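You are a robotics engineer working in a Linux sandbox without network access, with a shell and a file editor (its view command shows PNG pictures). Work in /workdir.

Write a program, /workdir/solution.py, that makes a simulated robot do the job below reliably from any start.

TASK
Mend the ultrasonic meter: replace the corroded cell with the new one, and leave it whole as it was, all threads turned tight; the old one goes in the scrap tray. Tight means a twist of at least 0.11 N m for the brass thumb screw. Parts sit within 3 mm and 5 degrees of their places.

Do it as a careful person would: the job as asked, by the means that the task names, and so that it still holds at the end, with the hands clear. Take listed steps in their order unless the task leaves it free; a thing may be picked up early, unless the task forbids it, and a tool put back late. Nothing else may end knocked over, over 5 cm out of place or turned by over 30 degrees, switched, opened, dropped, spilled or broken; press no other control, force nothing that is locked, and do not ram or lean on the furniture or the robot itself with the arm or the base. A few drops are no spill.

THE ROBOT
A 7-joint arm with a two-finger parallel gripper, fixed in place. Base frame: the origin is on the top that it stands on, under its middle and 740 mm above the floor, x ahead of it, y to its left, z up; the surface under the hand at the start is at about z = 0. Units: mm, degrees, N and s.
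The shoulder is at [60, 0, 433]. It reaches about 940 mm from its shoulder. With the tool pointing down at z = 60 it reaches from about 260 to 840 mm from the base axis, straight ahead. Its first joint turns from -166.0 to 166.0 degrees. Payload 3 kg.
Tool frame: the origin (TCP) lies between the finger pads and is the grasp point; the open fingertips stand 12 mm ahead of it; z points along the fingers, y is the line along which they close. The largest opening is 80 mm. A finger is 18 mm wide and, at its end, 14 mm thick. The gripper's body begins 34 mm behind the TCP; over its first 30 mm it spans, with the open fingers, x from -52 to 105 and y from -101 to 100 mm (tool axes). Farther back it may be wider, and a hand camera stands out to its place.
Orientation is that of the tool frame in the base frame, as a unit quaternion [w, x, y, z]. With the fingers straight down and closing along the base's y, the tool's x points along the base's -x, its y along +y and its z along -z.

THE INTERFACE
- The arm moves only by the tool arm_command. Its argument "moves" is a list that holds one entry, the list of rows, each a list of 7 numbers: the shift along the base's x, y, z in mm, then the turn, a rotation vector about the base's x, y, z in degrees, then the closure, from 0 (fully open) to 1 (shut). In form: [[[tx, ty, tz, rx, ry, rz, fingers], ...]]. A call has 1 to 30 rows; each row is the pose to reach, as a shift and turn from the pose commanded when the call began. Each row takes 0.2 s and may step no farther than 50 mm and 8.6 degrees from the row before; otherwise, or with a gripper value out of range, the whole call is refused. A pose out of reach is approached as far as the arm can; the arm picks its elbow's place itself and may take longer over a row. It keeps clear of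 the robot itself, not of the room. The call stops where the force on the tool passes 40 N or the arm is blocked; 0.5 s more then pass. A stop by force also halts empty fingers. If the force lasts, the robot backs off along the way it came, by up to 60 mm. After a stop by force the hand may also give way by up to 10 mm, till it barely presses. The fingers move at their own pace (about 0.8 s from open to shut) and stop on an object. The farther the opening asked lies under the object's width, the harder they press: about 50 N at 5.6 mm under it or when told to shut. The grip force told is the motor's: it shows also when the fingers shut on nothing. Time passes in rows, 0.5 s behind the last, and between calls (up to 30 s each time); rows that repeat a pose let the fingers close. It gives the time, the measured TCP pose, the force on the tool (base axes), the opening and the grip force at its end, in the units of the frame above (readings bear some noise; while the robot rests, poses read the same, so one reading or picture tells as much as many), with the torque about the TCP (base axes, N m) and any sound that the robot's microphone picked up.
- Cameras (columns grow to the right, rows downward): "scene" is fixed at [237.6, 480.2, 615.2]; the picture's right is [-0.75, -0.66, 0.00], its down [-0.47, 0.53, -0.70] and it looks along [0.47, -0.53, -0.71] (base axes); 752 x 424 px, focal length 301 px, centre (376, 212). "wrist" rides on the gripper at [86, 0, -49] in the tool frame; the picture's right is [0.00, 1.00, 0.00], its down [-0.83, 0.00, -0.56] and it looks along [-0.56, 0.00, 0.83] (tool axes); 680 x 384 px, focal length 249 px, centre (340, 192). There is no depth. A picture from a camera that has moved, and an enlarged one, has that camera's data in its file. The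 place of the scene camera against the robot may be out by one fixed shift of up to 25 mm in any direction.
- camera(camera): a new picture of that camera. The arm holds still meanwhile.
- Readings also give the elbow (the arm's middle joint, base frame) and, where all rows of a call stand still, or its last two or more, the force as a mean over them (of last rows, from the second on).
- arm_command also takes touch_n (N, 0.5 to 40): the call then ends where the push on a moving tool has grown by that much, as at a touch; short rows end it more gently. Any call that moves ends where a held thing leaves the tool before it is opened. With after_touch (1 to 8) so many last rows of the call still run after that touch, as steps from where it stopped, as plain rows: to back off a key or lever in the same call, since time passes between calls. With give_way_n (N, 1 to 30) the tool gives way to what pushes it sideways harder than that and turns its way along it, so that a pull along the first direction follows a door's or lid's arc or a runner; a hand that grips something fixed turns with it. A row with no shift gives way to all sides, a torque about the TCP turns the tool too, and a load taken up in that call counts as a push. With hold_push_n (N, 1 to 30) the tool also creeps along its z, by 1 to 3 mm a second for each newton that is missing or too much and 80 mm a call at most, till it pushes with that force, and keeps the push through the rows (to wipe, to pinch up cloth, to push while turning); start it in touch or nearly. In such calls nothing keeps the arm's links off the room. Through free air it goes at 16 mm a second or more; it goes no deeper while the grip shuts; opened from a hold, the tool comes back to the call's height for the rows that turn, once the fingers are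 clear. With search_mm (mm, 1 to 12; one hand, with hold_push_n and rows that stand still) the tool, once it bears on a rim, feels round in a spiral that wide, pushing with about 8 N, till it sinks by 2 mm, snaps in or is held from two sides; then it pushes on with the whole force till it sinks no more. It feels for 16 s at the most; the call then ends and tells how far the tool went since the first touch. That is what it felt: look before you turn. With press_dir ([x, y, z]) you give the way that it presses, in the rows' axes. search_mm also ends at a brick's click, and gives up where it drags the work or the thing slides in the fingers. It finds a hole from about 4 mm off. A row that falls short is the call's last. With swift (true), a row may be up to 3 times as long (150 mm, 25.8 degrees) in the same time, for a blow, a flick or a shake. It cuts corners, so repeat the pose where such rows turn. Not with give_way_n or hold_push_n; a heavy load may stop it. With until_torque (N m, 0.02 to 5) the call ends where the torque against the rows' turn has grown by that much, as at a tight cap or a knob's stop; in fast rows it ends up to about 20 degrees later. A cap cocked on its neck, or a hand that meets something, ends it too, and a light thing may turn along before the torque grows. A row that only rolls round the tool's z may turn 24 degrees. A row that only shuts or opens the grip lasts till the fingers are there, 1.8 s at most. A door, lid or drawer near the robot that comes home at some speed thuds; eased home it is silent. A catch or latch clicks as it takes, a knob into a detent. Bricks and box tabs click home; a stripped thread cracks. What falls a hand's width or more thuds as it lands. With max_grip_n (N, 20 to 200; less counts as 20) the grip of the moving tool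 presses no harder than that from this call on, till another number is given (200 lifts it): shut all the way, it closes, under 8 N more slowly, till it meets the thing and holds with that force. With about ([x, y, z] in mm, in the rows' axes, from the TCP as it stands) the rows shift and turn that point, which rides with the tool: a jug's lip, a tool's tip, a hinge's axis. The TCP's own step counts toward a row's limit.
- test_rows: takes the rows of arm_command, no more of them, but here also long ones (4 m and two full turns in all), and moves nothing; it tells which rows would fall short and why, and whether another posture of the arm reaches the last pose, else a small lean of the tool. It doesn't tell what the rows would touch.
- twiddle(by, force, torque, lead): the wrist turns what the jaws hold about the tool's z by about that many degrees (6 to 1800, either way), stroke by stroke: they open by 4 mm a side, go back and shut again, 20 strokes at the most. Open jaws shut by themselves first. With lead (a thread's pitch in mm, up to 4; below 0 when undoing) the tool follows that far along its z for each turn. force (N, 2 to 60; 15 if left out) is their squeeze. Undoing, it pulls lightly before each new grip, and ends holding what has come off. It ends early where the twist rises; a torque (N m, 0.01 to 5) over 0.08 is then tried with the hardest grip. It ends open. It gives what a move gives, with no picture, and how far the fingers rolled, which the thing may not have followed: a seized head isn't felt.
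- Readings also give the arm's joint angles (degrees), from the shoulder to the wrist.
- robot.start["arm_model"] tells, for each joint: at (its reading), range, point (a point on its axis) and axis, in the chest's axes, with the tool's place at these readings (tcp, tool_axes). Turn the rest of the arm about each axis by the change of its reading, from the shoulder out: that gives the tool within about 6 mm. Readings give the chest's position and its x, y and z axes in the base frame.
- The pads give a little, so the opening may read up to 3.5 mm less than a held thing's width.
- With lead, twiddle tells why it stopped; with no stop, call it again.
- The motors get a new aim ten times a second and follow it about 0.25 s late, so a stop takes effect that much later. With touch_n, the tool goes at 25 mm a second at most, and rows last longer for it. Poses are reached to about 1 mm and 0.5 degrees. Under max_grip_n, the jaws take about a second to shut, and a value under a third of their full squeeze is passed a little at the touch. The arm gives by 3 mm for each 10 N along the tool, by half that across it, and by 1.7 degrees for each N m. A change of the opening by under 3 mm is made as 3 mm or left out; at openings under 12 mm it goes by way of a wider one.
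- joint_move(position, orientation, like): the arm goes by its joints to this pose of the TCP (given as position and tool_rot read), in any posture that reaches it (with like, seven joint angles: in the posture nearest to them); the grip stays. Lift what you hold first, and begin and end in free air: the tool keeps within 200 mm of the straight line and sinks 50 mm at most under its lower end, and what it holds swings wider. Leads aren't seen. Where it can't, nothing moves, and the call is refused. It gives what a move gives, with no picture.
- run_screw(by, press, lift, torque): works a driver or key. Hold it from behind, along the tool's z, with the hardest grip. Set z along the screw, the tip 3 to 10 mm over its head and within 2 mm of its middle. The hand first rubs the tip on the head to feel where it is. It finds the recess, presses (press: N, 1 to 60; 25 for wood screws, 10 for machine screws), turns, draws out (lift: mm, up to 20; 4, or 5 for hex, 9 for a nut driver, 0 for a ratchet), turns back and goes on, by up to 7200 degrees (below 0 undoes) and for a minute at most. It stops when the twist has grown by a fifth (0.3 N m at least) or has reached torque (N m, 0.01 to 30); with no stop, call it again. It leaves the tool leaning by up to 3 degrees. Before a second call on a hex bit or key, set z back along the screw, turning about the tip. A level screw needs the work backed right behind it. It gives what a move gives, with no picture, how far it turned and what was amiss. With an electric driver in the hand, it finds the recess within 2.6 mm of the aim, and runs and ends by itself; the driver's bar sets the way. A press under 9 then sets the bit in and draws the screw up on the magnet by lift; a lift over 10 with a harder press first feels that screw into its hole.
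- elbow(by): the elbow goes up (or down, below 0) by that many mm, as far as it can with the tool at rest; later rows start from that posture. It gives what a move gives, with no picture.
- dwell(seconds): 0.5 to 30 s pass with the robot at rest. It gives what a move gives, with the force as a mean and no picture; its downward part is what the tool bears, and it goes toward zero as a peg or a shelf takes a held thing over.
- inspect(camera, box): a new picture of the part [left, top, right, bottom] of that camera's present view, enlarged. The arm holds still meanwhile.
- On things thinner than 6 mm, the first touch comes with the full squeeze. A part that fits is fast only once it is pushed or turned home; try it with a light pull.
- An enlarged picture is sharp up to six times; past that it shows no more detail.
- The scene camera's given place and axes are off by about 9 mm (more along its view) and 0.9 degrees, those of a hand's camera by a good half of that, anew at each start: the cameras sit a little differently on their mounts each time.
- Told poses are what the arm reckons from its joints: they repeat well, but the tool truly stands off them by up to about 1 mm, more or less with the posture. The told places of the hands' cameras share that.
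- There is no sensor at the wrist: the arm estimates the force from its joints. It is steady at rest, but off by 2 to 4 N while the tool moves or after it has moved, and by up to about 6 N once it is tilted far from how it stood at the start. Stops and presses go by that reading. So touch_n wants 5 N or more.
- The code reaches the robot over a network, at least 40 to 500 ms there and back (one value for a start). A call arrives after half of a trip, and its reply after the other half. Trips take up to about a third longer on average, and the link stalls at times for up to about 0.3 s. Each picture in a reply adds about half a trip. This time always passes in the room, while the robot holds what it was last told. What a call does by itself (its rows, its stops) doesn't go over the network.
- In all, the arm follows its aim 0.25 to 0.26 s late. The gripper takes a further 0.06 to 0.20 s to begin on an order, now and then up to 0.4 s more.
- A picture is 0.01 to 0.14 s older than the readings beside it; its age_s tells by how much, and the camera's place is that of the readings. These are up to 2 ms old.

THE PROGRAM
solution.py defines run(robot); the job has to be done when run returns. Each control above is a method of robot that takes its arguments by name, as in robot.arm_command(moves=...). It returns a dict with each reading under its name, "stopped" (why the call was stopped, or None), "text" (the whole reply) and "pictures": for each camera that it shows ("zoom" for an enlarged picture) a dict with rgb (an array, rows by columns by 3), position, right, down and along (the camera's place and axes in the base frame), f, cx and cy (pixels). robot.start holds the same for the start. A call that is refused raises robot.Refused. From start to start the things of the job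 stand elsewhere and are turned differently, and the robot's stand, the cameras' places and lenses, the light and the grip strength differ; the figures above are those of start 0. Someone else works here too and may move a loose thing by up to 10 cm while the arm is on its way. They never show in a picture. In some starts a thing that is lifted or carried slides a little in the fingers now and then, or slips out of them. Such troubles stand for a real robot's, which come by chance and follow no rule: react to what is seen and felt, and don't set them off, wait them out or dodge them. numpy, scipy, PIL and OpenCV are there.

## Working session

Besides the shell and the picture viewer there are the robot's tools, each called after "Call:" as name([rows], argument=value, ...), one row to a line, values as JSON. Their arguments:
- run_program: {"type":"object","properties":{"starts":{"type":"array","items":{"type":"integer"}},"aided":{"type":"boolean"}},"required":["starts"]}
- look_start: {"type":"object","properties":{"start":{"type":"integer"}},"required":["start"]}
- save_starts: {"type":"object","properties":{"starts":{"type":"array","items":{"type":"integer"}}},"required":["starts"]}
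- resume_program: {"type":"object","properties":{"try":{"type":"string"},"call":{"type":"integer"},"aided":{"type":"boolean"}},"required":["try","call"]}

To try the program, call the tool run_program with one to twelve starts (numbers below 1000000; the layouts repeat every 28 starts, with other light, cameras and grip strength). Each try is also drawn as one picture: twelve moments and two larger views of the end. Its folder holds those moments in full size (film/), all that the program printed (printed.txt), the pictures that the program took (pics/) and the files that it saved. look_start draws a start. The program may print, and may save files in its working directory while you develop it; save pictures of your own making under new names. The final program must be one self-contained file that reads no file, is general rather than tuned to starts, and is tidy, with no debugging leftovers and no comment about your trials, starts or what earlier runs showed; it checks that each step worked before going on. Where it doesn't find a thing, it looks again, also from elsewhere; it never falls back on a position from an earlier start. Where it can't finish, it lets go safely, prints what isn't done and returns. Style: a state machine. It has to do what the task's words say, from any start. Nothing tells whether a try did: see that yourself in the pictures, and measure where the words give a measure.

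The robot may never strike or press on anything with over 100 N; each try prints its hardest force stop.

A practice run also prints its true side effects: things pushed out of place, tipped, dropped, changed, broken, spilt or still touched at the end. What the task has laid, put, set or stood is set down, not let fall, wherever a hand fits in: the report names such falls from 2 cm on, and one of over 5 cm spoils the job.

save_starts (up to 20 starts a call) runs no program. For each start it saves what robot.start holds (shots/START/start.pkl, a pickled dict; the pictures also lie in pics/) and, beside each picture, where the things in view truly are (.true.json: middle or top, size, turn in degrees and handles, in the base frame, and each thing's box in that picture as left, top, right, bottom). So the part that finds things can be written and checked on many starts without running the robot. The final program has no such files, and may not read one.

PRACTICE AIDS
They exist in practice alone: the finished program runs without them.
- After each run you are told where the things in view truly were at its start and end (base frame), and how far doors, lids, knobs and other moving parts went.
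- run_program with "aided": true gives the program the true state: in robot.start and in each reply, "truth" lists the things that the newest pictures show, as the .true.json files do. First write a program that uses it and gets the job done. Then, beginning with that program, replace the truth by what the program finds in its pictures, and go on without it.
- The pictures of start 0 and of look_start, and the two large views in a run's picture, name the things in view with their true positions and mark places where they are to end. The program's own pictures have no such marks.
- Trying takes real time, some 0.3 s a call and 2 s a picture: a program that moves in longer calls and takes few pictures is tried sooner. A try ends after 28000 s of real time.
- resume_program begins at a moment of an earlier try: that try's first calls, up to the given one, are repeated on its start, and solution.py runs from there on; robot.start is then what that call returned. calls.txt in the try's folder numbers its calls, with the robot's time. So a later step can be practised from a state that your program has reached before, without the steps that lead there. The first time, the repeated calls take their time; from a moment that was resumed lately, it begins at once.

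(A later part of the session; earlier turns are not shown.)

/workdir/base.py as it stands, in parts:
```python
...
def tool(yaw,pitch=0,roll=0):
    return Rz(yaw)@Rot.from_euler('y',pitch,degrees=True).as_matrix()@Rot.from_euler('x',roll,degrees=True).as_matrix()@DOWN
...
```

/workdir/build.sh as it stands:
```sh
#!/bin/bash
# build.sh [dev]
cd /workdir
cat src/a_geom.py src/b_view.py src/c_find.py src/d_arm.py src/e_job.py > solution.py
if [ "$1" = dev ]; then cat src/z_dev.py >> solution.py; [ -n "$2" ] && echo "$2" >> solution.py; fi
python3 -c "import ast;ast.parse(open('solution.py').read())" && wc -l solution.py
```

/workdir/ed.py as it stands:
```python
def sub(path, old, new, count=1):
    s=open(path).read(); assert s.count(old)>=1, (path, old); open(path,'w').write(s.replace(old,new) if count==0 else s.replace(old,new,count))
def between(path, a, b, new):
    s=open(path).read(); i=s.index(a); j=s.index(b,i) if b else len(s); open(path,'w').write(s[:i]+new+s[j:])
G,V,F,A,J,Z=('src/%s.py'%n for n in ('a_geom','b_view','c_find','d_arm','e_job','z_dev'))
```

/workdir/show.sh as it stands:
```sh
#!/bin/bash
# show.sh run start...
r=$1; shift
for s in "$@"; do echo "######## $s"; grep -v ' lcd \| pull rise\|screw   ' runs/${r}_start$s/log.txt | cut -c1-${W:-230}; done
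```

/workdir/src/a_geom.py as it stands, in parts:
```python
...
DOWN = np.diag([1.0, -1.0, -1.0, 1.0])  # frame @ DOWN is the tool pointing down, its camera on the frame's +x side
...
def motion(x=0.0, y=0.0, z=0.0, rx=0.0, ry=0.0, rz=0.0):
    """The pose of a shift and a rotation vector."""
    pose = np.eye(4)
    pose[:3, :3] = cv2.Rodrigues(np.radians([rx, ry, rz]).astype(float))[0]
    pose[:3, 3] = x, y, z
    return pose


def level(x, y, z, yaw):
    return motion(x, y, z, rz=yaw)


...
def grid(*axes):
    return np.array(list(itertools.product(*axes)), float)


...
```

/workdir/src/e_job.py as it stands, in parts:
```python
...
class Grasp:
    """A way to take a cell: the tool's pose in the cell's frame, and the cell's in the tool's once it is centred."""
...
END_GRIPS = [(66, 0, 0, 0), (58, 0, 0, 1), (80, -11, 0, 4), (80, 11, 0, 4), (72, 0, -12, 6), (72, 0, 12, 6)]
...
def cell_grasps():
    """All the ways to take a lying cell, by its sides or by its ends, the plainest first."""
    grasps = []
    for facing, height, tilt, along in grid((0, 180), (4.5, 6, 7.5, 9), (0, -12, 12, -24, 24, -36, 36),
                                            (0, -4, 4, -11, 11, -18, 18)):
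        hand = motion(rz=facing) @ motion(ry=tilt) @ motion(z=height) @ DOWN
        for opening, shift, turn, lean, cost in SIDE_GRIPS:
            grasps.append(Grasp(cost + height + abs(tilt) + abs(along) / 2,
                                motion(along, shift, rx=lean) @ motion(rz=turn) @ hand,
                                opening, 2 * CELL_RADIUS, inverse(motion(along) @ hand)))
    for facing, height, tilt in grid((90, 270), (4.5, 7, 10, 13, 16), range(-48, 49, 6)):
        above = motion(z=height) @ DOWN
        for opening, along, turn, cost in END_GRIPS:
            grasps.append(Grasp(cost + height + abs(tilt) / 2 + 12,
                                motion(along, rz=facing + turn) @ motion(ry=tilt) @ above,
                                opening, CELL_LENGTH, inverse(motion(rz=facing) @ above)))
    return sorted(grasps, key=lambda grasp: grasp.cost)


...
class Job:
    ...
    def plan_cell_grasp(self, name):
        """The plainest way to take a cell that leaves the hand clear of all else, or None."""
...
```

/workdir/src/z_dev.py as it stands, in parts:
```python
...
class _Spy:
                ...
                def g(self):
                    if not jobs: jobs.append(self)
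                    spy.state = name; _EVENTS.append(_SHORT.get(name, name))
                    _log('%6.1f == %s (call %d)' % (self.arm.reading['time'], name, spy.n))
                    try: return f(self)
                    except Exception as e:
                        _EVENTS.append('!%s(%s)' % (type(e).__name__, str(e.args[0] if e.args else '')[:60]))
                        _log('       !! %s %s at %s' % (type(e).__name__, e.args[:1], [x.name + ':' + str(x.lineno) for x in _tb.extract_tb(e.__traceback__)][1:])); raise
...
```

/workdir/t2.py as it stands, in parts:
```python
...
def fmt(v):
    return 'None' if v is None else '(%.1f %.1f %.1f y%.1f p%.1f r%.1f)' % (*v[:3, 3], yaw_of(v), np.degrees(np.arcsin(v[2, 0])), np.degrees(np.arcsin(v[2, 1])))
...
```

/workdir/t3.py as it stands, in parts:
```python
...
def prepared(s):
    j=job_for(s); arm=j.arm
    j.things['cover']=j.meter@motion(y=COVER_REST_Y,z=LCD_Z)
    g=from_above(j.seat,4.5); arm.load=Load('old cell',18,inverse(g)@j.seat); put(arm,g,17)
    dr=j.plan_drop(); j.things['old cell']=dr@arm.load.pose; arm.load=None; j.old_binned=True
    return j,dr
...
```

Call:
run_program(starts=[56,57,58,59,60,61,62,65,83,68], aided=true)

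```text
start 56: the program ran to its end; ended at 313 s after 170 calls; force stops 0; side effects: sv cell old was dropped, not set down; picture: runs/047_start56/film.png
truly, at the start (base frame, mm): white battery cover middle [540.0, 192.0, 92.0], turned 180.0 degrees; new cell middle [378.0, 320.0, 9.0], turned -49.0 degrees; brass thumb screw middle [584.0, 192.0, 97.0], turned -180.0 degrees; brass thumb screw middle [496.0, 192.0, 97.0], turned -180.0 degrees; scrap tray top [770.0, 70.0, 4.0], turned 0.0 degrees
truly, at the end (base frame, mm): white battery cover middle [540.0, 191.0, 92.0], turned 180.0 degrees; brass thumb screw middle [584.0, 192.0, 101.0], turned 15.0 degrees; brass thumb screw middle [496.0, 192.0, 101.0], turned 16.0 degrees; corroded cell middle [776.0, 57.0, 13.0], turned 178.0 degrees; scrap tray top [770.0, 70.0, 4.0], turned 0.0 degrees; scrap tray middle [770.0, 70.0, 15.0], turned 180.0 degrees; leaflet middle [461.0, -140.0, 133.0], turned 178.0 degrees
L S u u fC pC pull bin [drop old cell] !Dropped(old cell) BACK fc ct fc ins [drop new cell] !Dropped(new cell) BACK fc ins cc fC sC s W

start 57: the program ran to its end; ended at 625 s after 251 calls; force stops 0; side effects: sv cell old was dropped, not set down; picture: runs/047_start57/film.png
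truly, at the start (base frame, mm): white battery cover middle [540.0, 292.0, 92.0], turned 180.0 degrees; new cell middle [358.0, 452.0, 9.0], turned 149.0 degrees; brass thumb screw middle [584.0, 292.0, 97.0], turned -180.0 degrees; brass thumb screw middle [496.0, 292.0, 97.0], turned -180.0 degrees; scrap tray top [770.0, 170.0, 4.0], turned 0.0 degrees
truly, at the end (base frame, mm): white battery cover middle [400.0, 370.0, 14.0], turned -180.0 degrees; new cell middle [358.0, 452.0, 9.0], turned 149.0 degrees; brass thumb screw middle [443.0, 370.0, 24.0], turned 15.0 degrees; brass thumb screw middle [355.0, 370.0, 24.0], turned 14.0 degrees; corroded cell middle [710.0, 230.0, 9.0], turned -180.0 degrees; scrap tray top [770.0, 170.0, 4.0], turned 0.0 degrees; scrap tray middle [770.0, 170.0, 15.0], turned -180.0 degrees; leaflet middle [514.0, -52.0, 133.0], turned -176.0 degrees
Stopped: the step back_off failed again and again. Not done: the old cell is not in the scrap tray; the new cell is not in the meter; the cover is not on the meter; the thumb screws are not tight.
L S u u fC pC pull bin [drop old cell] !Dropped(old cell) BACK fc !Blocked(the fingers find no room at the old cell) BACK fC pC fc !Blocked(the fingers find no room at the old cell) BACK fc !Blocked(the fingers find no room at the old cell) BACK fc !Blocked(the fingers find no room at the old cell) BACK fc !Blocked(the fingers find no room at the old cell) BACK fc !Blocked(the fingers find no room at the old cell) BACK fc !Blocked(the fingers find no room at the old cell) BACK fc !Blocked(the fingers find no room at the old cell) BACK fc !Blocked(the fingers find no room at the old cell) BACK fc !Blocked(the fingers find no room at the old cell) BACK fc !Blocked(the fingers find no room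 at the old cell) BACK fc !Blocked(the fingers find no room at the old cell) BACK fc !Blocked(the fingers find no room at the old cell) BACK fc !Blocked(the fingers find no room at the old cell) BACK fc !Blocked(the fingers find no room at the old cell) BACK fc !Blocked(the fingers find no room at the old cell) BACK fc !Blocked(the fingers find no room at the old cell) BACK fc !Blocked(the fingers find no room at the old cell) BACK fc !Blocked(the fingers find no room at the old cell) BACK fc !Blocked(the fingers find no room at the old cell) BACK fc !Blocked(the fingers find no room at the old cell) BACK fc !Blocked(the fingers find no room at the old cell) BACK fc !Blocked(the fingers find no room at the old cell) BACK fc !Blocked(the fingers find no room at the old cell)

start 58: the program ran to its end; ended at 376 s after 190 calls; force stops 0; side effects: none; picture: runs/047_start58/film.png
truly, at the start (base frame, mm): white battery cover middle [540.0, 292.0, 92.0], turned 180.0 degrees; new cell middle [341.0, 415.0, 9.0], turned -106.0 degrees; brass thumb screw middle [584.0, 292.0, 97.0], turned -180.0 degrees; brass thumb screw middle [496.0, 292.0, 97.0], turned -180.0 degrees; scrap tray top [770.0, 170.0, 4.0], turned 0.0 degrees; leaflet middle [508.0, -28.0, 133.0], turned -172.0 degrees
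truly, at the end (base frame, mm): white battery cover middle [540.0, 292.0, 92.0], turned -180.0 degrees; brass thumb screw middle [584.0, 292.0, 101.0], turned 14.0 degrees; brass thumb screw middle [496.0, 292.0, 101.0], turned 13.0 degrees; corroded cell middle [768.0, 156.0, 13.0], turned -180.0 degrees; scrap tray top [770.0, 170.0, 4.0], turned 0.0 degrees; leaflet middle [508.0, -28.0, 133.0], turned -172.0 degrees; scrap tray middle [770.0, 170.0, 15.0], turned 180.0 degrees
L S u u fC pC pull bin [drop old cell] !Dropped(old cell) BACK fc bin ct fc ins [drop new cell] !Dropped(new cell) BACK fc ins cc fC sC s W

start 59: the program ran to its end; ended at 351 s after 188 calls; force stops 0; side effects: none; picture: runs/047_start59/film.png
truly, at the start (base frame, mm): white battery cover middle [490.0, 192.0, 92.0], turned 180.0 degrees; new cell middle [326.0, 258.0, 9.0], turned 14.0 degrees; brass thumb screw middle [534.0, 192.0, 97.0], turned -180.0 degrees; brass thumb screw middle [446.0, 192.0, 97.0], turned -180.0 degrees; scrap tray top [720.0, 70.0, 4.0], turned 0.0 degrees; leaflet middle [439.0, -116.0, 133.0], turned -175.0 degrees; scrap tray middle [720.0, 70.0, 15.0], turned 180.0 degrees
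truly, at the end (base frame, mm): white battery cover middle [489.0, 192.0, 92.0], turned -180.0 degrees; brass thumb screw middle [534.0, 192.0, 101.0], turned 13.0 degrees; brass thumb screw middle [446.0, 192.0, 101.0], turned 15.0 degrees; corroded cell middle [721.0, 70.0, 13.0], turned -1.0 degrees; scrap tray top [720.0, 70.0, 4.0], turned 0.0 degrees; leaflet middle [439.0, -116.0, 133.0], turned -175.0 degrees; scrap tray middle [720.0, 70.0, 15.0], turned 180.0 degrees
L S u u fC pC pull bin [drop old cell] !Dropped(old cell) BACK fc bin ct fc ins [drop new cell] !Dropped(new cell) BACK fc ins cc fC sC s W

start 60: the program ran to its end; ended at 443 s after 214 calls; force stops 0; side effects: none; picture: runs/047_start60/film.png
truly, at the start (base frame, mm): white battery cover middle [458.0, 235.0, 92.0], turned -135.0 degrees; new cell middle [250.0, 278.0, 9.0], turned 114.0 degrees; brass thumb screw middle [489.0, 266.0, 97.0], turned -135.0 degrees; brass thumb screw middle [427.0, 204.0, 97.0], turned -135.0 degrees; scrap tray top [707.0, 311.0, 4.0], turned 45.0 degrees; leaflet middle [703.0, 11.0, 133.0], turned -139.0 degrees; scrap tray middle [707.0, 311.0, 15.0], turned -135.0 degrees
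truly, at the end (base frame, mm): white battery cover middle [458.0, 234.0, 92.0], turned -135.0 degrees; brass thumb screw middle [489.0, 266.0, 101.0], turned 62.0 degrees; brass thumb screw middle [427.0, 204.0, 101.0], turned 60.0 degrees; corroded cell middle [707.0, 314.0, 13.0], turned -134.0 degrees; scrap tray top [707.0, 311.0, 4.0], turned 45.0 degrees; scrap tray middle [707.0, 311.0, 15.0], turned -135.0 degrees; leaflet middle [703.0, 11.0, 133.0], turned -139.0 degrees
L S u u fC pC pull bin [drop old cell] !Dropped(old cell) BACK fc bin ct fc ins [drop new cell] !Dropped(new cell) BACK fc fc !Stuck(the arm fell short) unwind_arm fc ins lay_cell_down fc ins cc fC sC s W

start 61: the program ran to its end; ended at 367 s after 197 calls; force stops 0; side effects: none; picture: runs/047_start61/film.png
truly, at the start (base frame, mm): white battery cover middle [440.0, 292.0, 92.0], turned 180.0 degrees; new cell middle [250.0, 325.0, 11.0], turned -118.0 degrees; brass thumb screw middle [484.0, 292.0, 97.0], turned -180.0 degrees; brass thumb screw middle [396.0, 292.0, 97.0], turned -180.0 degrees; scrap tray top [670.0, 170.0, 4.0], turned 0.0 degrees
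truly, at the end (base frame, mm): white battery cover middle [440.0, 292.0, 92.0], turned -180.0 degrees; brass thumb screw middle [484.0, 292.0, 101.0], turned 20.0 degrees; brass thumb screw middle [396.0, 292.0, 101.0], turned 16.0 degrees; corroded cell middle [670.0, 172.0, 13.0], turned 180.0 degrees; scrap tray top [670.0, 170.0, 4.0], turned 0.0 degrees; scrap tray middle [670.0, 170.0, 15.0], turned 180.0 degrees; leaflet middle [507.0, -43.0, 133.0], turned -177.0 degrees
L S u u fC pC pull [drop old cell] !Dropped(old cell) BACK fc bin ct fc ins [drop new cell] !Dropped(new cell) BACK fc ins lay_cell_down fc ins cc fC sC s W

start 62: the program ran to its end; ended at 425 s after 232 calls; force stops 0; side effects: sv cell old was dropped, not set down; picture: runs/047_start62/film.png
truly, at the start (base frame, mm): white battery cover middle [105.0, 588.0, 92.0], turned -135.0 degrees; new cell middle [4.0, 472.0, 13.0], turned 16.0 degrees; brass thumb screw middle [136.0, 619.0, 97.0], turned -135.0 degrees; brass thumb screw middle [74.0, 557.0, 97.0], turned -135.0 degrees; scrap tray top [354.0, 664.0, 4.0], turned 45.0 degrees
truly, at the end (base frame, mm): white battery cover middle [146.0, 547.0, 98.0], turned -135.0 degrees; brass thumb screw middle [177.0, 578.0, 108.0], turned 62.0 degrees; corroded cell middle [434.0, 922.0, 9.0], turned 45.0 degrees; scrap tray top [354.0, 664.0, 4.0], turned 45.0 degrees; scrap tray middle [354.0, 664.0, 15.0], turned -135.0 degrees; leaflet middle [409.0, 417.0, 133.0], turned -131.0 degrees
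Stopped: the step fetch_cell failed again and again. Not done: the old cell is not in the scrap tray; the new cell is not in the meter; the cover is not on the meter; the thumb screws are not tight.
L S u u fC pC pull bin [drop old cell] !Dropped(old cell) BACK fc fc fc !Blocked(the fingers find no room at the old cell) BACK fc !Blocked(the fingers find no room at the old cell) BACK fc !Blocked(the fingers find no room at the old cell) BACK fc !Blocked(the fingers find no room at the old cell) BACK fc !Blocked(the fingers find no room at the old cell) BACK fc !Blocked(the fingers find no room at the old cell) BACK fc !Blocked(the fingers find no room at the old cell) BACK fc !Blocked(the fingers find no room at the old cell) BACK fc !Blocked(the fingers find no room at the old cell) BACK fc !Blocked(the fingers find no room at the old cell) BACK fc !Blocked(the fingers find no room at the old cell) BACK fc !Blocked(the fingers find no room at the old cell) BACK fc !Blocked(the fingers find no room at the old cell) BACK fc !Blocked(the fingers find no room at the old cell) BACK fc !Blocked(the fingers find no room at the old cell) BACK fc !Blocked(the fingers find no room at the old cell) BACK fc !Blocked(the fingers find no room at the old cell) BACK fc !Blocked(the fingers find no room at the old cell) BACK fc !Blocked(the fingers find no room at the old cell) BACK fc !Blocked(the fingers find no room at the old cell) BACK fc !Blocked(the fingers find no room at the old cell) BACK fc !Blocked(the fingers find no room at the old cell) BACK

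start 65: the program ran to its end; ended at 332 s after 222 calls; force stops 0; side effects: sv cell old was dropped, not set down; picture: runs/047_start65/film.png
truly, at the start (base frame, mm): white battery cover middle [490.0, 292.0, 92.0], turned 180.0 degrees; new cell middle [310.0, 410.0, 9.0], turned -10.0 degrees; brass thumb screw middle [534.0, 292.0, 97.0], turned -180.0 degrees; brass thumb screw middle [446.0, 292.0, 97.0], turned -180.0 degrees; scrap tray top [720.0, 170.0, 4.0], turned 0.0 degrees; leaflet middle [448.0, -46.0, 133.0], turned -177.0 degrees; scrap tray middle [720.0, 170.0, 15.0], turned 180.0 degrees
truly, at the end (base frame, mm): white battery cover middle [490.0, 235.0, 98.0], turned -180.0 degrees; new cell middle [310.0, 410.0, 9.0], turned -10.0 degrees; brass thumb screw middle [534.0, 235.0, 108.0], turned 15.0 degrees; brass thumb screw middle [446.0, 235.0, 108.0], turned 15.0 degrees; corroded cell middle [724.0, 594.0, 9.0], turned 153.0 degrees; scrap tray top [720.0, 170.0, 4.0], turned 0.0 degrees; scrap tray middle [720.0, 170.0, 15.0], turned 180.0 degrees
Stopped: the step fetch_cell failed again and again. Not done: the old cell is not in the scrap tray; the new cell is not in the meter; the cover is not on the meter; the thumb screws are not tight.
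L S u u fC pC pull bin [drop old cell] !Dropped(old cell) BACK fc fc fc fc fc fc fc fc fc fc fc fc fc fc fc !Blocked(the fingers find no room at the old cell) BACK fc fc fc fc !Blocked(the fingers find no room at the old cell) BACK fc !Blocked(the fingers find no room at the old cell) BACK fc fc fc fc !Blocked(the fingers find no room at the old cell) BACK

start 83: the program ran to its end; ended at 356 s after 182 calls; force stops 0; side effects: none; picture: runs/047_start83/film.png
truly, at the start (base frame, mm): white battery cover middle [540.0, 242.0, 92.0], turned 180.0 degrees; new cell middle [386.0, 216.0, 12.0], turned 95.0 degrees; brass thumb screw middle [584.0, 242.0, 97.0], turned -180.0 degrees; brass thumb screw middle [496.0, 242.0, 97.0], turned -180.0 degrees; scrap tray top [770.0, 120.0, 4.0], turned 0.0 degrees
truly, at the end (base frame, mm): white battery cover middle [541.0, 242.0, 92.0], turned 180.0 degrees; brass thumb screw middle [584.0, 242.0, 101.0], turned 15.0 degrees; brass thumb screw middle [496.0, 242.0, 101.0], turned 15.0 degrees; corroded cell middle [768.0, 120.0, 13.0], turned -180.0 degrees; scrap tray top [770.0, 120.0, 4.0], turned 0.0 degrees; leaflet middle [590.0, -79.0, 133.0], turned -174.0 degrees; scrap tray middle [770.0, 120.0, 15.0], turned -180.0 degrees
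L S u u fC pC pull [drop old cell] !Dropped(old cell) BACK fc bin ct fc ins [drop new cell] !Dropped(new cell) BACK fc ins cc fC sC s W

start 68: the program ran to its end; ended at 322 s after 177 calls; force stops 0; side effects: sv cell old was dropped, not set down; picture: runs/047_start68/film.png
truly, at the start (base frame, mm): white battery cover middle [588.0, -104.0, 92.0], turned 135.0 degrees; new cell middle [507.0, 23.0, 11.0], turned 6.0 degrees; brass thumb screw middle [619.0, -136.0, 97.0], turned 135.0 degrees; brass thumb screw middle [557.0, -73.0, 97.0], turned 135.0 degrees; scrap tray top [665.0, -353.0, 4.0], turned -45.0 degrees
truly, at the end (base frame, mm): white battery cover middle [589.0, -104.0, 92.0], turned 135.0 degrees; brass thumb screw middle [619.0, -136.0, 101.0], turned -35.0 degrees; brass thumb screw middle [557.0, -73.0, 101.0], turned -33.0 degrees; corroded cell middle [678.0, -326.0, 13.0], turned 132.0 degrees; scrap tray top [665.0, -353.0, 4.0], turned -45.0 degrees; scrap tray middle [665.0, -353.0, 15.0], turned 135.0 degrees; leaflet middle [441.0, -408.0, 133.0], turned 128.0 degrees
L S u u fC pC pull bin [drop old cell] !Dropped(old cell) BACK fc ct fc fc ins [drop new cell] !Dropped(new cell) BACK fc ins cc fC sC s W
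```

```bash
cd /workdir && cat > /tmp/e.py <<'EOF'
import sys; sys.path.insert(0,'/workdir')
from ed import *
sub(J,'''    for facing, height, tilt in grid((90, 270), (4.5, 7, 10, 13, 16), range(-48, 49, 6)):
        above = motion(z=height) @ DOWN
        for opening, along, turn, cost in END_GRIPS:
            grasps.append(Grasp(cost + height + abs(tilt) / 2 + 12,''','''    for facing, height, tilt, shift in grid((90, 270), (4.5, 7, 10, 13, 16), range(-48, 49, 6), (0, -6, 6)):
        above = motion(shift, z=height) @ DOWN
        for opening, along, turn, cost in END_GRIPS:
            grasps.append(Grasp(cost + height + abs(tilt) / 2 + 2 * abs(shift) + 12,''')
EOF
python3 /tmp/e.py; W=190 ./show.sh 047 60 | awk '/DROP new/{f=1} f' | head -24;  W=190 ./show.sh 047 57 | grep rough | head -3; grep -n -A3 -B3 joint_move runs/047_start60/calls.txt | cut -c1-150
cat > /tmp/t.py <<'EOF'
import sys; sys.path.insert(0,'/workdir')
from t3 import *
j,_=prepared(1); j.old_binned=False
for y in (229,230,231,233):
    j.things['old cell']=level(710,y,9,180); t0=time.time(); g=j.plan_cell_grasp('old cell'); print(y,g and (g.cost,g.opening,fmt(g.tool@DOWN)),time.time()-t0)
EOF
python3 /tmp/t.py
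```

```text
     DROP new cell [426.9, 266.8, 129.6]
       !! Dropped ('new cell',) at ['insert_cell:1573', 'travel:1136', 'move:923', 'follow:915', 'rows:903']
 287.6 == back_off (call 133)
 290.3 == fetch_cell (call 135)
 291.8 rough cell=(404.0 263.4 10.3 y-152.0 p-0.4 r0.0) cost=31.00   TRUE new cell [401.0, 263.0, 9.0] y-152.0 t18
 307.3 == fetch_cell (call 141)
 309.5 rough cell=(466.4 315.5 10.2 y-115.3 p0.6 r-0.0) cost=19.00   TRUE new cell [466.0, 316.0, 9.0] y-115.0 t58
       !! Stuck ('the arm fell short',) at ['fetch_cell:1479', 'travel:1136', 'move:923', 'follow:915', 'rows:905']
 322.4 == unwind_arm (call 146)
 330.8 == fetch_cell (call 149)
 340.4 rough cell=(467.4 316.1 10.6 y-115.1 p0.1 r-0.0) cost=28.00   TRUE new cell [466.0, 316.0, 9.0] y-115.0 t58
 345.7 fine cell=(467.3 315.8 9.0 y-115.2 p0.2 r0.0) share=0.98 cost=23.00 tool=(473.6 332.8 17.8 y64.8 p-0.2 r10.0) opening=25 width=18.00   TRUE new cell [466.0, 316.0, 9.0] y-115.0 t58
 361.8 == insert_cell (call 161)
 361.8 == lay_cell_down (call 161)
 369.1 == fetch_cell (call 165)
 370.6 rough cell=(474.3 360.0 9.2 y-134.6 p-1.3 r0.0) cost=12.50   TRUE new cell [472.0, 360.0, 9.0] y-135.0 t45
 379.0 fine cell=(473.6 360.2 9.0 y-134.9 p-0.4 r0.0) share=0.96 cost=12.50 tool=(455.9 377.9 13.5 y-134.9 p-0.4 r0.0) opening=76 width=18.00   TRUE new cell [472.0, 360.0, 9.0] y-135.0 t45
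 386.4 == insert_cell (call 175)
 389.5 held cell=(426.8 264.9 125.2 y-134.3 p-0.1 r7.1) guess=(426.7 266.0 125.4 y-134.7 p-0.0 r7.1)   TRUE new cell [425.0, 265.0, 125.0] y-134.0 t161
 391.3 held cell=(459.5 234.0 124.4 y-134.8 p-0.0 r7.1) guess=(460.0 233.7 124.6 y-134.7 p-0.1 r7.1)   TRUE new cell [458.0, 234.0, 125.0] y-135.0 t161
 392.7 held cell=(459.6 234.5 112.2 y-134.8 p-0.1 r7.1) guess=(459.1 234.4 112.2 y-134.8 p-0.0 r7.1)   TRUE new cell [458.0, 234.0, 113.0] y-135.0 t161
 397.0 pressed cell=(459.8 234.6 90.1 y-135.0 p-0.1 r7.1) force=[0.5, 1.9, 15.8]   TRUE new cell [458.0, 235.0, 91.0] y-135.0 t161
 400.7 == check_cell (call 186)
     #189 arm_command t405.5 p[459.3, 234.4, 112.1] F[-0.5, 0.7, 3.2] w5.3 g0.4 J7 -62 stopped in row 8: the force on the tool changed by as much as was aske 
 265.5 rough cell=(711.8 227.8 10.0 y174.7 p-4.5 r-0.3) cost=None   TRUE oded cell [710.0, 230.0, 9.0] y-180.0 t42
 320.0 rough cell=(711.1 229.7 9.9 y-179.7 p-0.9 r-0.0) cost=None   TRUE oded cell [710.0, 230.0, 9.0] y-180.0 t42
 335.4 rough cell=(711.2 229.7 10.0 y-179.7 p-1.0 r0.0) cost=None   TRUE oded cell [710.0, 230.0, 9.0] y-180.0 t42
146-146 322.4 s arm_command
147-147 324.1 s arm_command
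148-148 326.0 s arm_command
149:149 330.8 s joint_move
150-150 332.9 s arm_command
151-151 333.1 s camera
152-152 339.1 s arm_command
229 (np.float64(34.0), 66, '(-0.0 -6.0 10.0 y90.0 p0.0 r0.0)') 2.1330161094665527
230 (np.float64(34.0), 66, '(-0.0 -6.0 10.0 y90.0 p0.0 r0.0)') 1.5740993022918701
231 (np.float64(25.5), 48, '(18.0 0.0 4.5 y142.0 p0.0 r0.0)') 0.9822754859924316
233 (np.float64(22.0), 66, '(0.0 0.0 10.0 y90.0 p0.0 r0.0)') 0.45136213302612305
```

```bash
cd /workdir; ./build.sh dev
```

```text
1767 solution.py
```

Call:
run_program(starts=[504,505,506,507,508,509,510,513,531,514,516,517], aided=true)

```text
start 504: the program ran to its end; ended at 558 s after 229 calls; force stops 0; side effects: none; picture: runs/048_start504/film.png
truly, at the start (base frame, mm): white battery cover middle [540.0, 192.0, 92.0], turned 180.0 degrees; new cell middle [378.0, 320.0, 9.0], turned -49.0 degrees; brass thumb screw middle [584.0, 192.0, 97.0], turned -180.0 degrees; brass thumb screw middle [496.0, 192.0, 97.0], turned -180.0 degrees; scrap tray top [770.0, 70.0, 4.0], turned 0.0 degrees
truly, at the end (base frame, mm): white battery cover middle [541.0, 192.0, 92.0], turned -180.0 degrees; brass thumb screw middle [584.0, 192.0, 97.0], turned -30.0 degrees; brass thumb screw middle [496.0, 192.0, 97.0], turned -28.0 degrees; corroded cell middle [769.0, 70.0, 13.0], turned 180.0 degrees; scrap tray top [770.0, 70.0, 4.0], turned 0.0 degrees; scrap tray middle [770.0, 70.0, 15.0], turned -180.0 degrees; leaflet middle [461.0, -140.0, 133.0], turned 178.0 degrees
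L S u u fC pC pull bin ct fc ins cc fC sC s s t t W

start 505: the program ran to its end; ended at 602 s after 242 calls; force stops 0; side effects: none; picture: runs/048_start505/film.png
truly, at the start (base frame, mm): white battery cover middle [540.0, 292.0, 92.0], turned 180.0 degrees; new cell middle [358.0, 452.0, 9.0], turned 149.0 degrees; brass thumb screw middle [584.0, 292.0, 97.0], turned -180.0 degrees; brass thumb screw middle [496.0, 292.0, 97.0], turned -180.0 degrees; scrap tray top [770.0, 170.0, 4.0], turned 0.0 degrees
truly, at the end (base frame, mm): white battery cover middle [540.0, 293.0, 92.0], turned 180.0 degrees; brass thumb screw middle [584.0, 292.0, 97.0], turned -29.0 degrees; brass thumb screw middle [496.0, 292.0, 97.0], turned -29.0 degrees; corroded cell middle [769.0, 172.0, 13.0], turned -179.0 degrees; scrap tray top [770.0, 170.0, 4.0], turned 0.0 degrees; scrap tray middle [770.0, 170.0, 15.0], turned 180.0 degrees; leaflet middle [514.0, -52.0, 133.0], turned -176.0 degrees
L S u u fC !Dropped(cover) BACK fC pC pull bin ct fc ins cc fC sC s s t t W

start 506: the program ran to its end; ended at 536 s after 229 calls; force stops 0; side effects: none; picture: runs/048_start506/film.png
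truly, at the start (base frame, mm): white battery cover middle [540.0, 292.0, 92.0], turned 180.0 degrees; new cell middle [341.0, 415.0, 9.0], turned -106.0 degrees; brass thumb screw middle [584.0, 292.0, 97.0], turned -180.0 degrees; brass thumb screw middle [496.0, 292.0, 97.0], turned -180.0 degrees; scrap tray top [770.0, 170.0, 4.0], turned 0.0 degrees; leaflet middle [508.0, -28.0, 133.0], turned -172.0 degrees
truly, at the end (base frame, mm): white battery cover middle [540.0, 292.0, 92.0], turned 179.0 degrees; brass thumb screw middle [584.0, 292.0, 97.0], turned -27.0 degrees; brass thumb screw middle [496.0, 292.0, 97.0], turned -26.0 degrees; corroded cell middle [769.0, 171.0, 13.0], turned -180.0 degrees; scrap tray top [770.0, 170.0, 4.0], turned 0.0 degrees; leaflet middle [508.0, -28.0, 133.0], turned -172.0 degrees; scrap tray middle [770.0, 170.0, 15.0], turned -180.0 degrees
L S u u fC pC pull bin ct fc ins cc fC sC s s t t W

start 507: the program ran to its end; ended at 597 s after 229 calls; force stops 0; side effects: none; picture: runs/048_start507/film.png
truly, at the start (base frame, mm): white battery cover middle [490.0, 192.0, 92.0], turned 180.0 degrees; new cell middle [326.0, 258.0, 9.0], turned 14.0 degrees; brass thumb screw middle [534.0, 192.0, 97.0], turned -180.0 degrees; brass thumb screw middle [446.0, 192.0, 97.0], turned -180.0 degrees; scrap tray top [720.0, 70.0, 4.0], turned 0.0 degrees; leaflet middle [439.0, -116.0, 133.0], turned -175.0 degrees; scrap tray middle [720.0, 70.0, 15.0], turned 180.0 degrees
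truly, at the end (base frame, mm): white battery cover middle [490.0, 192.0, 92.0], turned -180.0 degrees; brass thumb screw middle [534.0, 192.0, 97.0], turned -24.0 degrees; brass thumb screw middle [446.0, 192.0, 97.0], turned -26.0 degrees; corroded cell middle [721.0, 76.0, 13.0], turned 180.0 degrees; scrap tray top [720.0, 70.0, 4.0], turned 0.0 degrees; leaflet middle [439.0, -116.0, 133.0], turned -175.0 degrees; scrap tray middle [720.0, 70.0, 15.0], turned -180.0 degrees
L S u u fC pC pull bin ct fc ins cc fC sC s s t t W

start 508: the program ran to its end; ended at 588 s after 228 calls; force stops 0; side effects: none; picture: runs/048_start508/film.png
truly, at the start (base frame, mm): white battery cover middle [458.0, 235.0, 92.0], turned -135.0 degrees; new cell middle [250.0, 278.0, 9.0], turned 114.0 degrees; brass thumb screw middle [489.0, 266.0, 97.0], turned -135.0 degrees; brass thumb screw middle [427.0, 204.0, 97.0], turned -135.0 degrees; scrap tray top [707.0, 311.0, 4.0], turned 45.0 degrees; leaflet middle [703.0, 11.0, 133.0], turned -139.0 degrees; scrap tray middle [707.0, 311.0, 15.0], turned -135.0 degrees
truly, at the end (base frame, mm): white battery cover middle [458.0, 235.0, 92.0], turned -135.0 degrees; brass thumb screw middle [489.0, 266.0, 97.0], turned 16.0 degrees; brass thumb screw middle [427.0, 204.0, 97.0], turned 15.0 degrees; corroded cell middle [708.0, 310.0, 13.0], turned -135.0 degrees; scrap tray top [707.0, 311.0, 4.0], turned 45.0 degrees; scrap tray middle [707.0, 311.0, 15.0], turned -135.0 degrees; leaflet middle [703.0, 11.0, 133.0], turned -139.0 degrees
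L S u u fC pC pull bin ct fc ins cc fC sC s s t t W

start 509: the program ran to its end; ended at 615 s after 229 calls; force stops 0; side effects: none; picture: runs/048_start509/film.png
truly, at the start (base frame, mm): white battery cover middle [440.0, 292.0, 92.0], turned 180.0 degrees; new cell middle [250.0, 325.0, 11.0], turned -118.0 degrees; brass thumb screw middle [484.0, 292.0, 97.0], turned -180.0 degrees; brass thumb screw middle [396.0, 292.0, 97.0], turned -180.0 degrees; scrap tray top [670.0, 170.0, 4.0], turned 0.0 degrees; leaflet middle [507.0, -43.0, 133.0], turned -177.0 degrees; scrap tray middle [670.0, 170.0, 15.0], turned 180.0 degrees
truly, at the end (base frame, mm): white battery cover middle [440.0, 292.0, 92.0], turned -180.0 degrees; brass thumb screw middle [484.0, 292.0, 97.0], turned -27.0 degrees; brass thumb screw middle [396.0, 292.0, 97.0], turned -28.0 degrees; corroded cell middle [671.0, 176.0, 13.0], turned -180.0 degrees; scrap tray top [670.0, 170.0, 4.0], turned 0.0 degrees; scrap tray middle [670.0, 170.0, 15.0], turned 180.0 degrees; leaflet middle [507.0, -43.0, 133.0], turned -177.0 degrees
L S u u fC pC pull bin ct fc ins cc fC sC s s t t W

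start 510: the program ran to its end; ended at 594 s after 233 calls; force stops 0; side effects: none; picture: runs/048_start510/film.png
truly, at the start (base frame, mm): white battery cover middle [105.0, 588.0, 92.0], turned -135.0 degrees; new cell middle [3.0, 472.0, 13.0], turned 16.0 degrees; brass thumb screw middle [136.0, 619.0, 97.0], turned -135.0 degrees; brass thumb screw middle [74.0, 557.0, 97.0], turned -135.0 degrees; scrap tray top [354.0, 665.0, 4.0], turned 45.0 degrees; leaflet middle [408.0, 418.0, 133.0], turned -131.0 degrees
truly, at the end (base frame, mm): white battery cover middle [105.0, 588.0, 92.0], turned -135.0 degrees; brass thumb screw middle [136.0, 619.0, 97.0], turned 19.0 degrees; brass thumb screw middle [74.0, 557.0, 97.0], turned 15.0 degrees; corroded cell middle [349.0, 669.0, 13.0], turned -135.0 degrees; scrap tray top [354.0, 665.0, 4.0], turned 45.0 degrees; scrap tray middle [354.0, 665.0, 15.0], turned -135.0 degrees; leaflet middle [408.0, 418.0, 133.0], turned -131.0 degrees
L S u u fC pC pull bin ct fc ins slid4 cc fC sC s s t t W

start 513: the program ran to its end; ended at 564 s after 230 calls; force stops 0; side effects: none; picture: runs/048_start513/film.png
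truly, at the start (base frame, mm): white battery cover middle [490.0, 292.0, 92.0], turned 180.0 degrees; new cell middle [310.0, 410.0, 9.0], turned -10.0 degrees; brass thumb screw middle [534.0, 292.0, 97.0], turned -180.0 degrees; brass thumb screw middle [446.0, 292.0, 97.0], turned -180.0 degrees; scrap tray top [720.0, 170.0, 4.0], turned 0.0 degrees
truly, at the end (base frame, mm): white battery cover middle [489.0, 292.0, 92.0], turned -180.0 degrees; brass thumb screw middle [534.0, 292.0, 97.0], turned -28.0 degrees; brass thumb screw middle [446.0, 292.0, 97.0], turned -26.0 degrees; corroded cell middle [721.0, 161.0, 13.0], turned -180.0 degrees; scrap tray top [720.0, 170.0, 4.0], turned 0.0 degrees; scrap tray middle [720.0, 170.0, 15.0], turned -180.0 degrees; leaflet middle [448.0, -46.0, 133.0], turned -177.0 degrees
L S u u fC pC pull bin ct fc ins cc fC sC s s t t W

start 531: the program ran to its end; ended at 579 s after 230 calls; force stops 0; side effects: none; picture: runs/048_start531/film.png
truly, at the start (base frame, mm): white battery cover middle [540.0, 242.0, 92.0], turned 180.0 degrees; new cell middle [386.0, 216.0, 12.0], turned 95.0 degrees; brass thumb screw middle [584.0, 242.0, 97.0], turned -180.0 degrees; brass thumb screw middle [496.0, 242.0, 97.0], turned -180.0 degrees; scrap tray top [770.0, 120.0, 4.0], turned 0.0 degrees
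truly, at the end (base frame, mm): white battery cover middle [540.0, 242.0, 92.0], turned -180.0 degrees; brass thumb screw middle [584.0, 242.0, 97.0], turned -29.0 degrees; brass thumb screw middle [496.0, 242.0, 97.0], turned -36.0 degrees; corroded cell middle [769.0, 120.0, 13.0], turned 149.0 degrees; scrap tray top [770.0, 120.0, 4.0], turned 0.0 degrees; leaflet middle [590.0, -79.0, 133.0], turned -174.0 degrees; scrap tray middle [770.0, 120.0, 15.0], turned 180.0 degrees
L S u u fC pC pull bin ct fc ins cc fC sC s s t t W

start 514: the program ran to its end; ended at 586 s after 270 calls; force stops 0; side effects: none; picture: runs/048_start514/film.png
truly, at the start (base frame, mm): white battery cover middle [490.0, 342.0, 92.0], turned 180.0 degrees; new cell middle [331.0, 400.0, 9.0], turned -146.0 degrees; brass thumb screw middle [534.0, 342.0, 97.0], turned -180.0 degrees; brass thumb screw middle [446.0, 342.0, 97.0], turned -180.0 degrees; scrap tray top [720.0, 220.0, 4.0], turned 0.0 degrees; leaflet middle [616.0, 12.0, 133.0], turned 177.0 degrees
truly, at the end (base frame, mm): white battery cover middle [490.0, 342.0, 92.0], turned -180.0 degrees; brass thumb screw middle [534.0, 342.0, 97.0], turned -21.0 degrees; brass thumb screw middle [446.0, 342.0, 97.0], turned -28.0 degrees; corroded cell middle [721.0, 219.0, 13.0], turned -180.0 degrees; scrap tray top [720.0, 220.0, 4.0], turned 0.0 degrees; scrap tray middle [720.0, 220.0, 15.0], turned 180.0 degrees; leaflet middle [616.0, 12.0, 133.0], turned 177.0 degrees
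L S u u fC pC !Dropped(cover) BACK fC pC pull bin ct fc ins !Dropped(new cell) BACK fc ins lay_cell_down fc ins cc fC sC s s t t W

start 516: the program ran to its end; ended at 622 s after 230 calls; force stops 0; side effects: none; picture: runs/048_start516/film.png
truly, at the start (base frame, mm): white battery cover middle [588.0, -104.0, 92.0], turned 135.0 degrees; new cell middle [507.0, 23.0, 11.0], turned 6.0 degrees; brass thumb screw middle [619.0, -136.0, 97.0], turned 135.0 degrees; brass thumb screw middle [557.0, -73.0, 97.0], turned 135.0 degrees; scrap tray top [665.0, -353.0, 4.0], turned -45.0 degrees; leaflet middle [441.0, -408.0, 133.0], turned 128.0 degrees; scrap tray middle [665.0, -353.0, 15.0], turned 135.0 degrees
truly, at the end (base frame, mm): white battery cover middle [588.0, -104.0, 92.0], turned 135.0 degrees; brass thumb screw middle [619.0, -136.0, 97.0], turned -74.0 degrees; brass thumb screw middle [557.0, -73.0, 97.0], turned -76.0 degrees; corroded cell middle [668.0, -349.0, 13.0], turned 135.0 degrees; scrap tray top [665.0, -353.0, 4.0], turned -45.0 degrees; scrap tray middle [665.0, -353.0, 15.0], turned 135.0 degrees; leaflet middle [441.0, -408.0, 133.0], turned 128.0 degrees
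L S u u fC pC pull bin ct fc ins cc fC sC s s t t W

start 517: the program ran to its end; ended at 608 s after 229 calls; force stops 0; side effects: none; picture: runs/048_start517/film.png
truly, at the start (base frame, mm): white battery cover middle [458.0, 305.0, 92.0], turned -135.0 degrees; new cell middle [284.0, 197.0, 9.0], turned 94.0 degrees; brass thumb screw middle [489.0, 336.0, 97.0], turned -135.0 degrees; brass thumb screw middle [427.0, 274.0, 97.0], turned -135.0 degrees; scrap tray top [707.0, 382.0, 4.0], turned 45.0 degrees
truly, at the end (base frame, mm): white battery cover middle [459.0, 305.0, 92.0], turned -135.0 degrees; brass thumb screw middle [489.0, 336.0, 97.0], turned 17.0 degrees; brass thumb screw middle [427.0, 274.0, 97.0], turned 19.0 degrees; corroded cell middle [702.0, 385.0, 13.0], turned -135.0 degrees; scrap tray top [707.0, 382.0, 4.0], turned 45.0 degrees; leaflet middle [581.0, 24.0, 133.0], turned -127.0 degrees; scrap tray middle [707.0, 382.0, 15.0], turned -135.0 degrees
L S u u fC pC pull bin ct fc ins cc fC sC s s t t W
```

```bash
cd /workdir && cp -r src bak/src_1105 && grep -h calibrated runs/03[5-8]*/log.txt runs/04[78]*/log.txt | sed 's/.*strain=\([0-9.]*\).*/\1/' | sort -n | awk '{a[NR]=$1} END{print NR,a[1],a[int(NR/2)],a[int(NR*.9)],a[NR]}'; grep -h ' lcd ' runs/03[5-8]*/log.txt runs/04[78]*/log.txt | sed 's/.*share=\([0-9.]*\).*/\1/' | sort -n | awk '{a[NR]=$1} END{print NR,a[1],a[2],a[3],a[5],a[int(NR/10)],a[int(NR/2)]}'; grep -h 'screw torque' runs/048*/log.txt | cut -c1-260 | head -3;  grep -h 'screw torque' runs/03[57]*/log.txt runs/048*/log.txt | grep -vc 'rose to the torque'; grep -h ' pull rise' runs/048_start50[45]/log.txt | cut -c1-100; grep -h 'seated\|binned' runs/048*/log.txt | cut -c1-90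 | sed 's/old=([^)]*)//; s/cell=.*//' | awk '{printf "%s ",$3}'; python3 -m pyflakes --version
```

```text
53 0.28 0.55 0.74 0.94
265 0.20 1.00 1.00 1.00 1.00 1.00
 465.2 screw torque=0.15 words=['fingers rolled: 64.0\nstrokes: 3\nstopped: the twist at the wrist rose to the torque asked for']   TRUE umb screw [584.0, 192.0, 97.0] y-14.0 t0 | umb screw [496.0, 192.0, 100.0] y-93.0 t0
 549.7 screw torque=0.15 words=['fingers rolled: 64.0\nstrokes: 3\nstopped: the twist at the wrist rose to the torque asked for']   TRUE umb screw [584.0, 192.0, 97.0] y-30.0 t0 | umb screw [496.0, 192.0, 97.0] y-14.0 t0
 495.9 screw torque=0.15 words=['fingers rolled: 141.0\nstrokes: 4\nstopped: the twist at the wrist rose to the torque asked for']   TRUE umb screw [584.0, 292.0, 97.0] y-11.0 t0 | umb screw [496.0, 292.0, 100.0] y-97.0 t0
0
 117.5 pull rise=3.55 force=[-1.2, 0.0, -1.3] grip=44.00 
 199.2 pull rise=3.08 force=[-1.5, -0.4, -1.9] grip=44.00 
 360.7 pull rise=-0.41 force=[-1.2, 0.6, -1.1] grip=43.70 
 387.4 pull rise=-0.14 force=[-1.7, -0.7, -1.0] grip=44.00 
 115.1 pull rise=3.59 force=[0.6, 0.3, 0.2] grip=45.10 
 195.2 pull rise=3.56 force=[-0.8, 0.6, 1.3] grip=45.40 
 380.3 pull rise=-0.10 force=[1.3, -0.2, 0.1] grip=44.90 
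 407.2 pull rise=0.19 force=[0.8, -0.3, 1.0] grip=45.20 
area=604 proud=-0.98 area=600 proud=-0.79 area=540 proud=-0.90 area=680 proud=-0.79 area=680 proud=-0.20 area=644 proud=-0.98 area=772 proud=-0.89 area=660 proud=-0.49 area=612 proud=-0.79 area=684 proud=-1.11 area=696 proud=-0.80 area=664 proud=-0.80 
python3.13: No module named pyflakes
```

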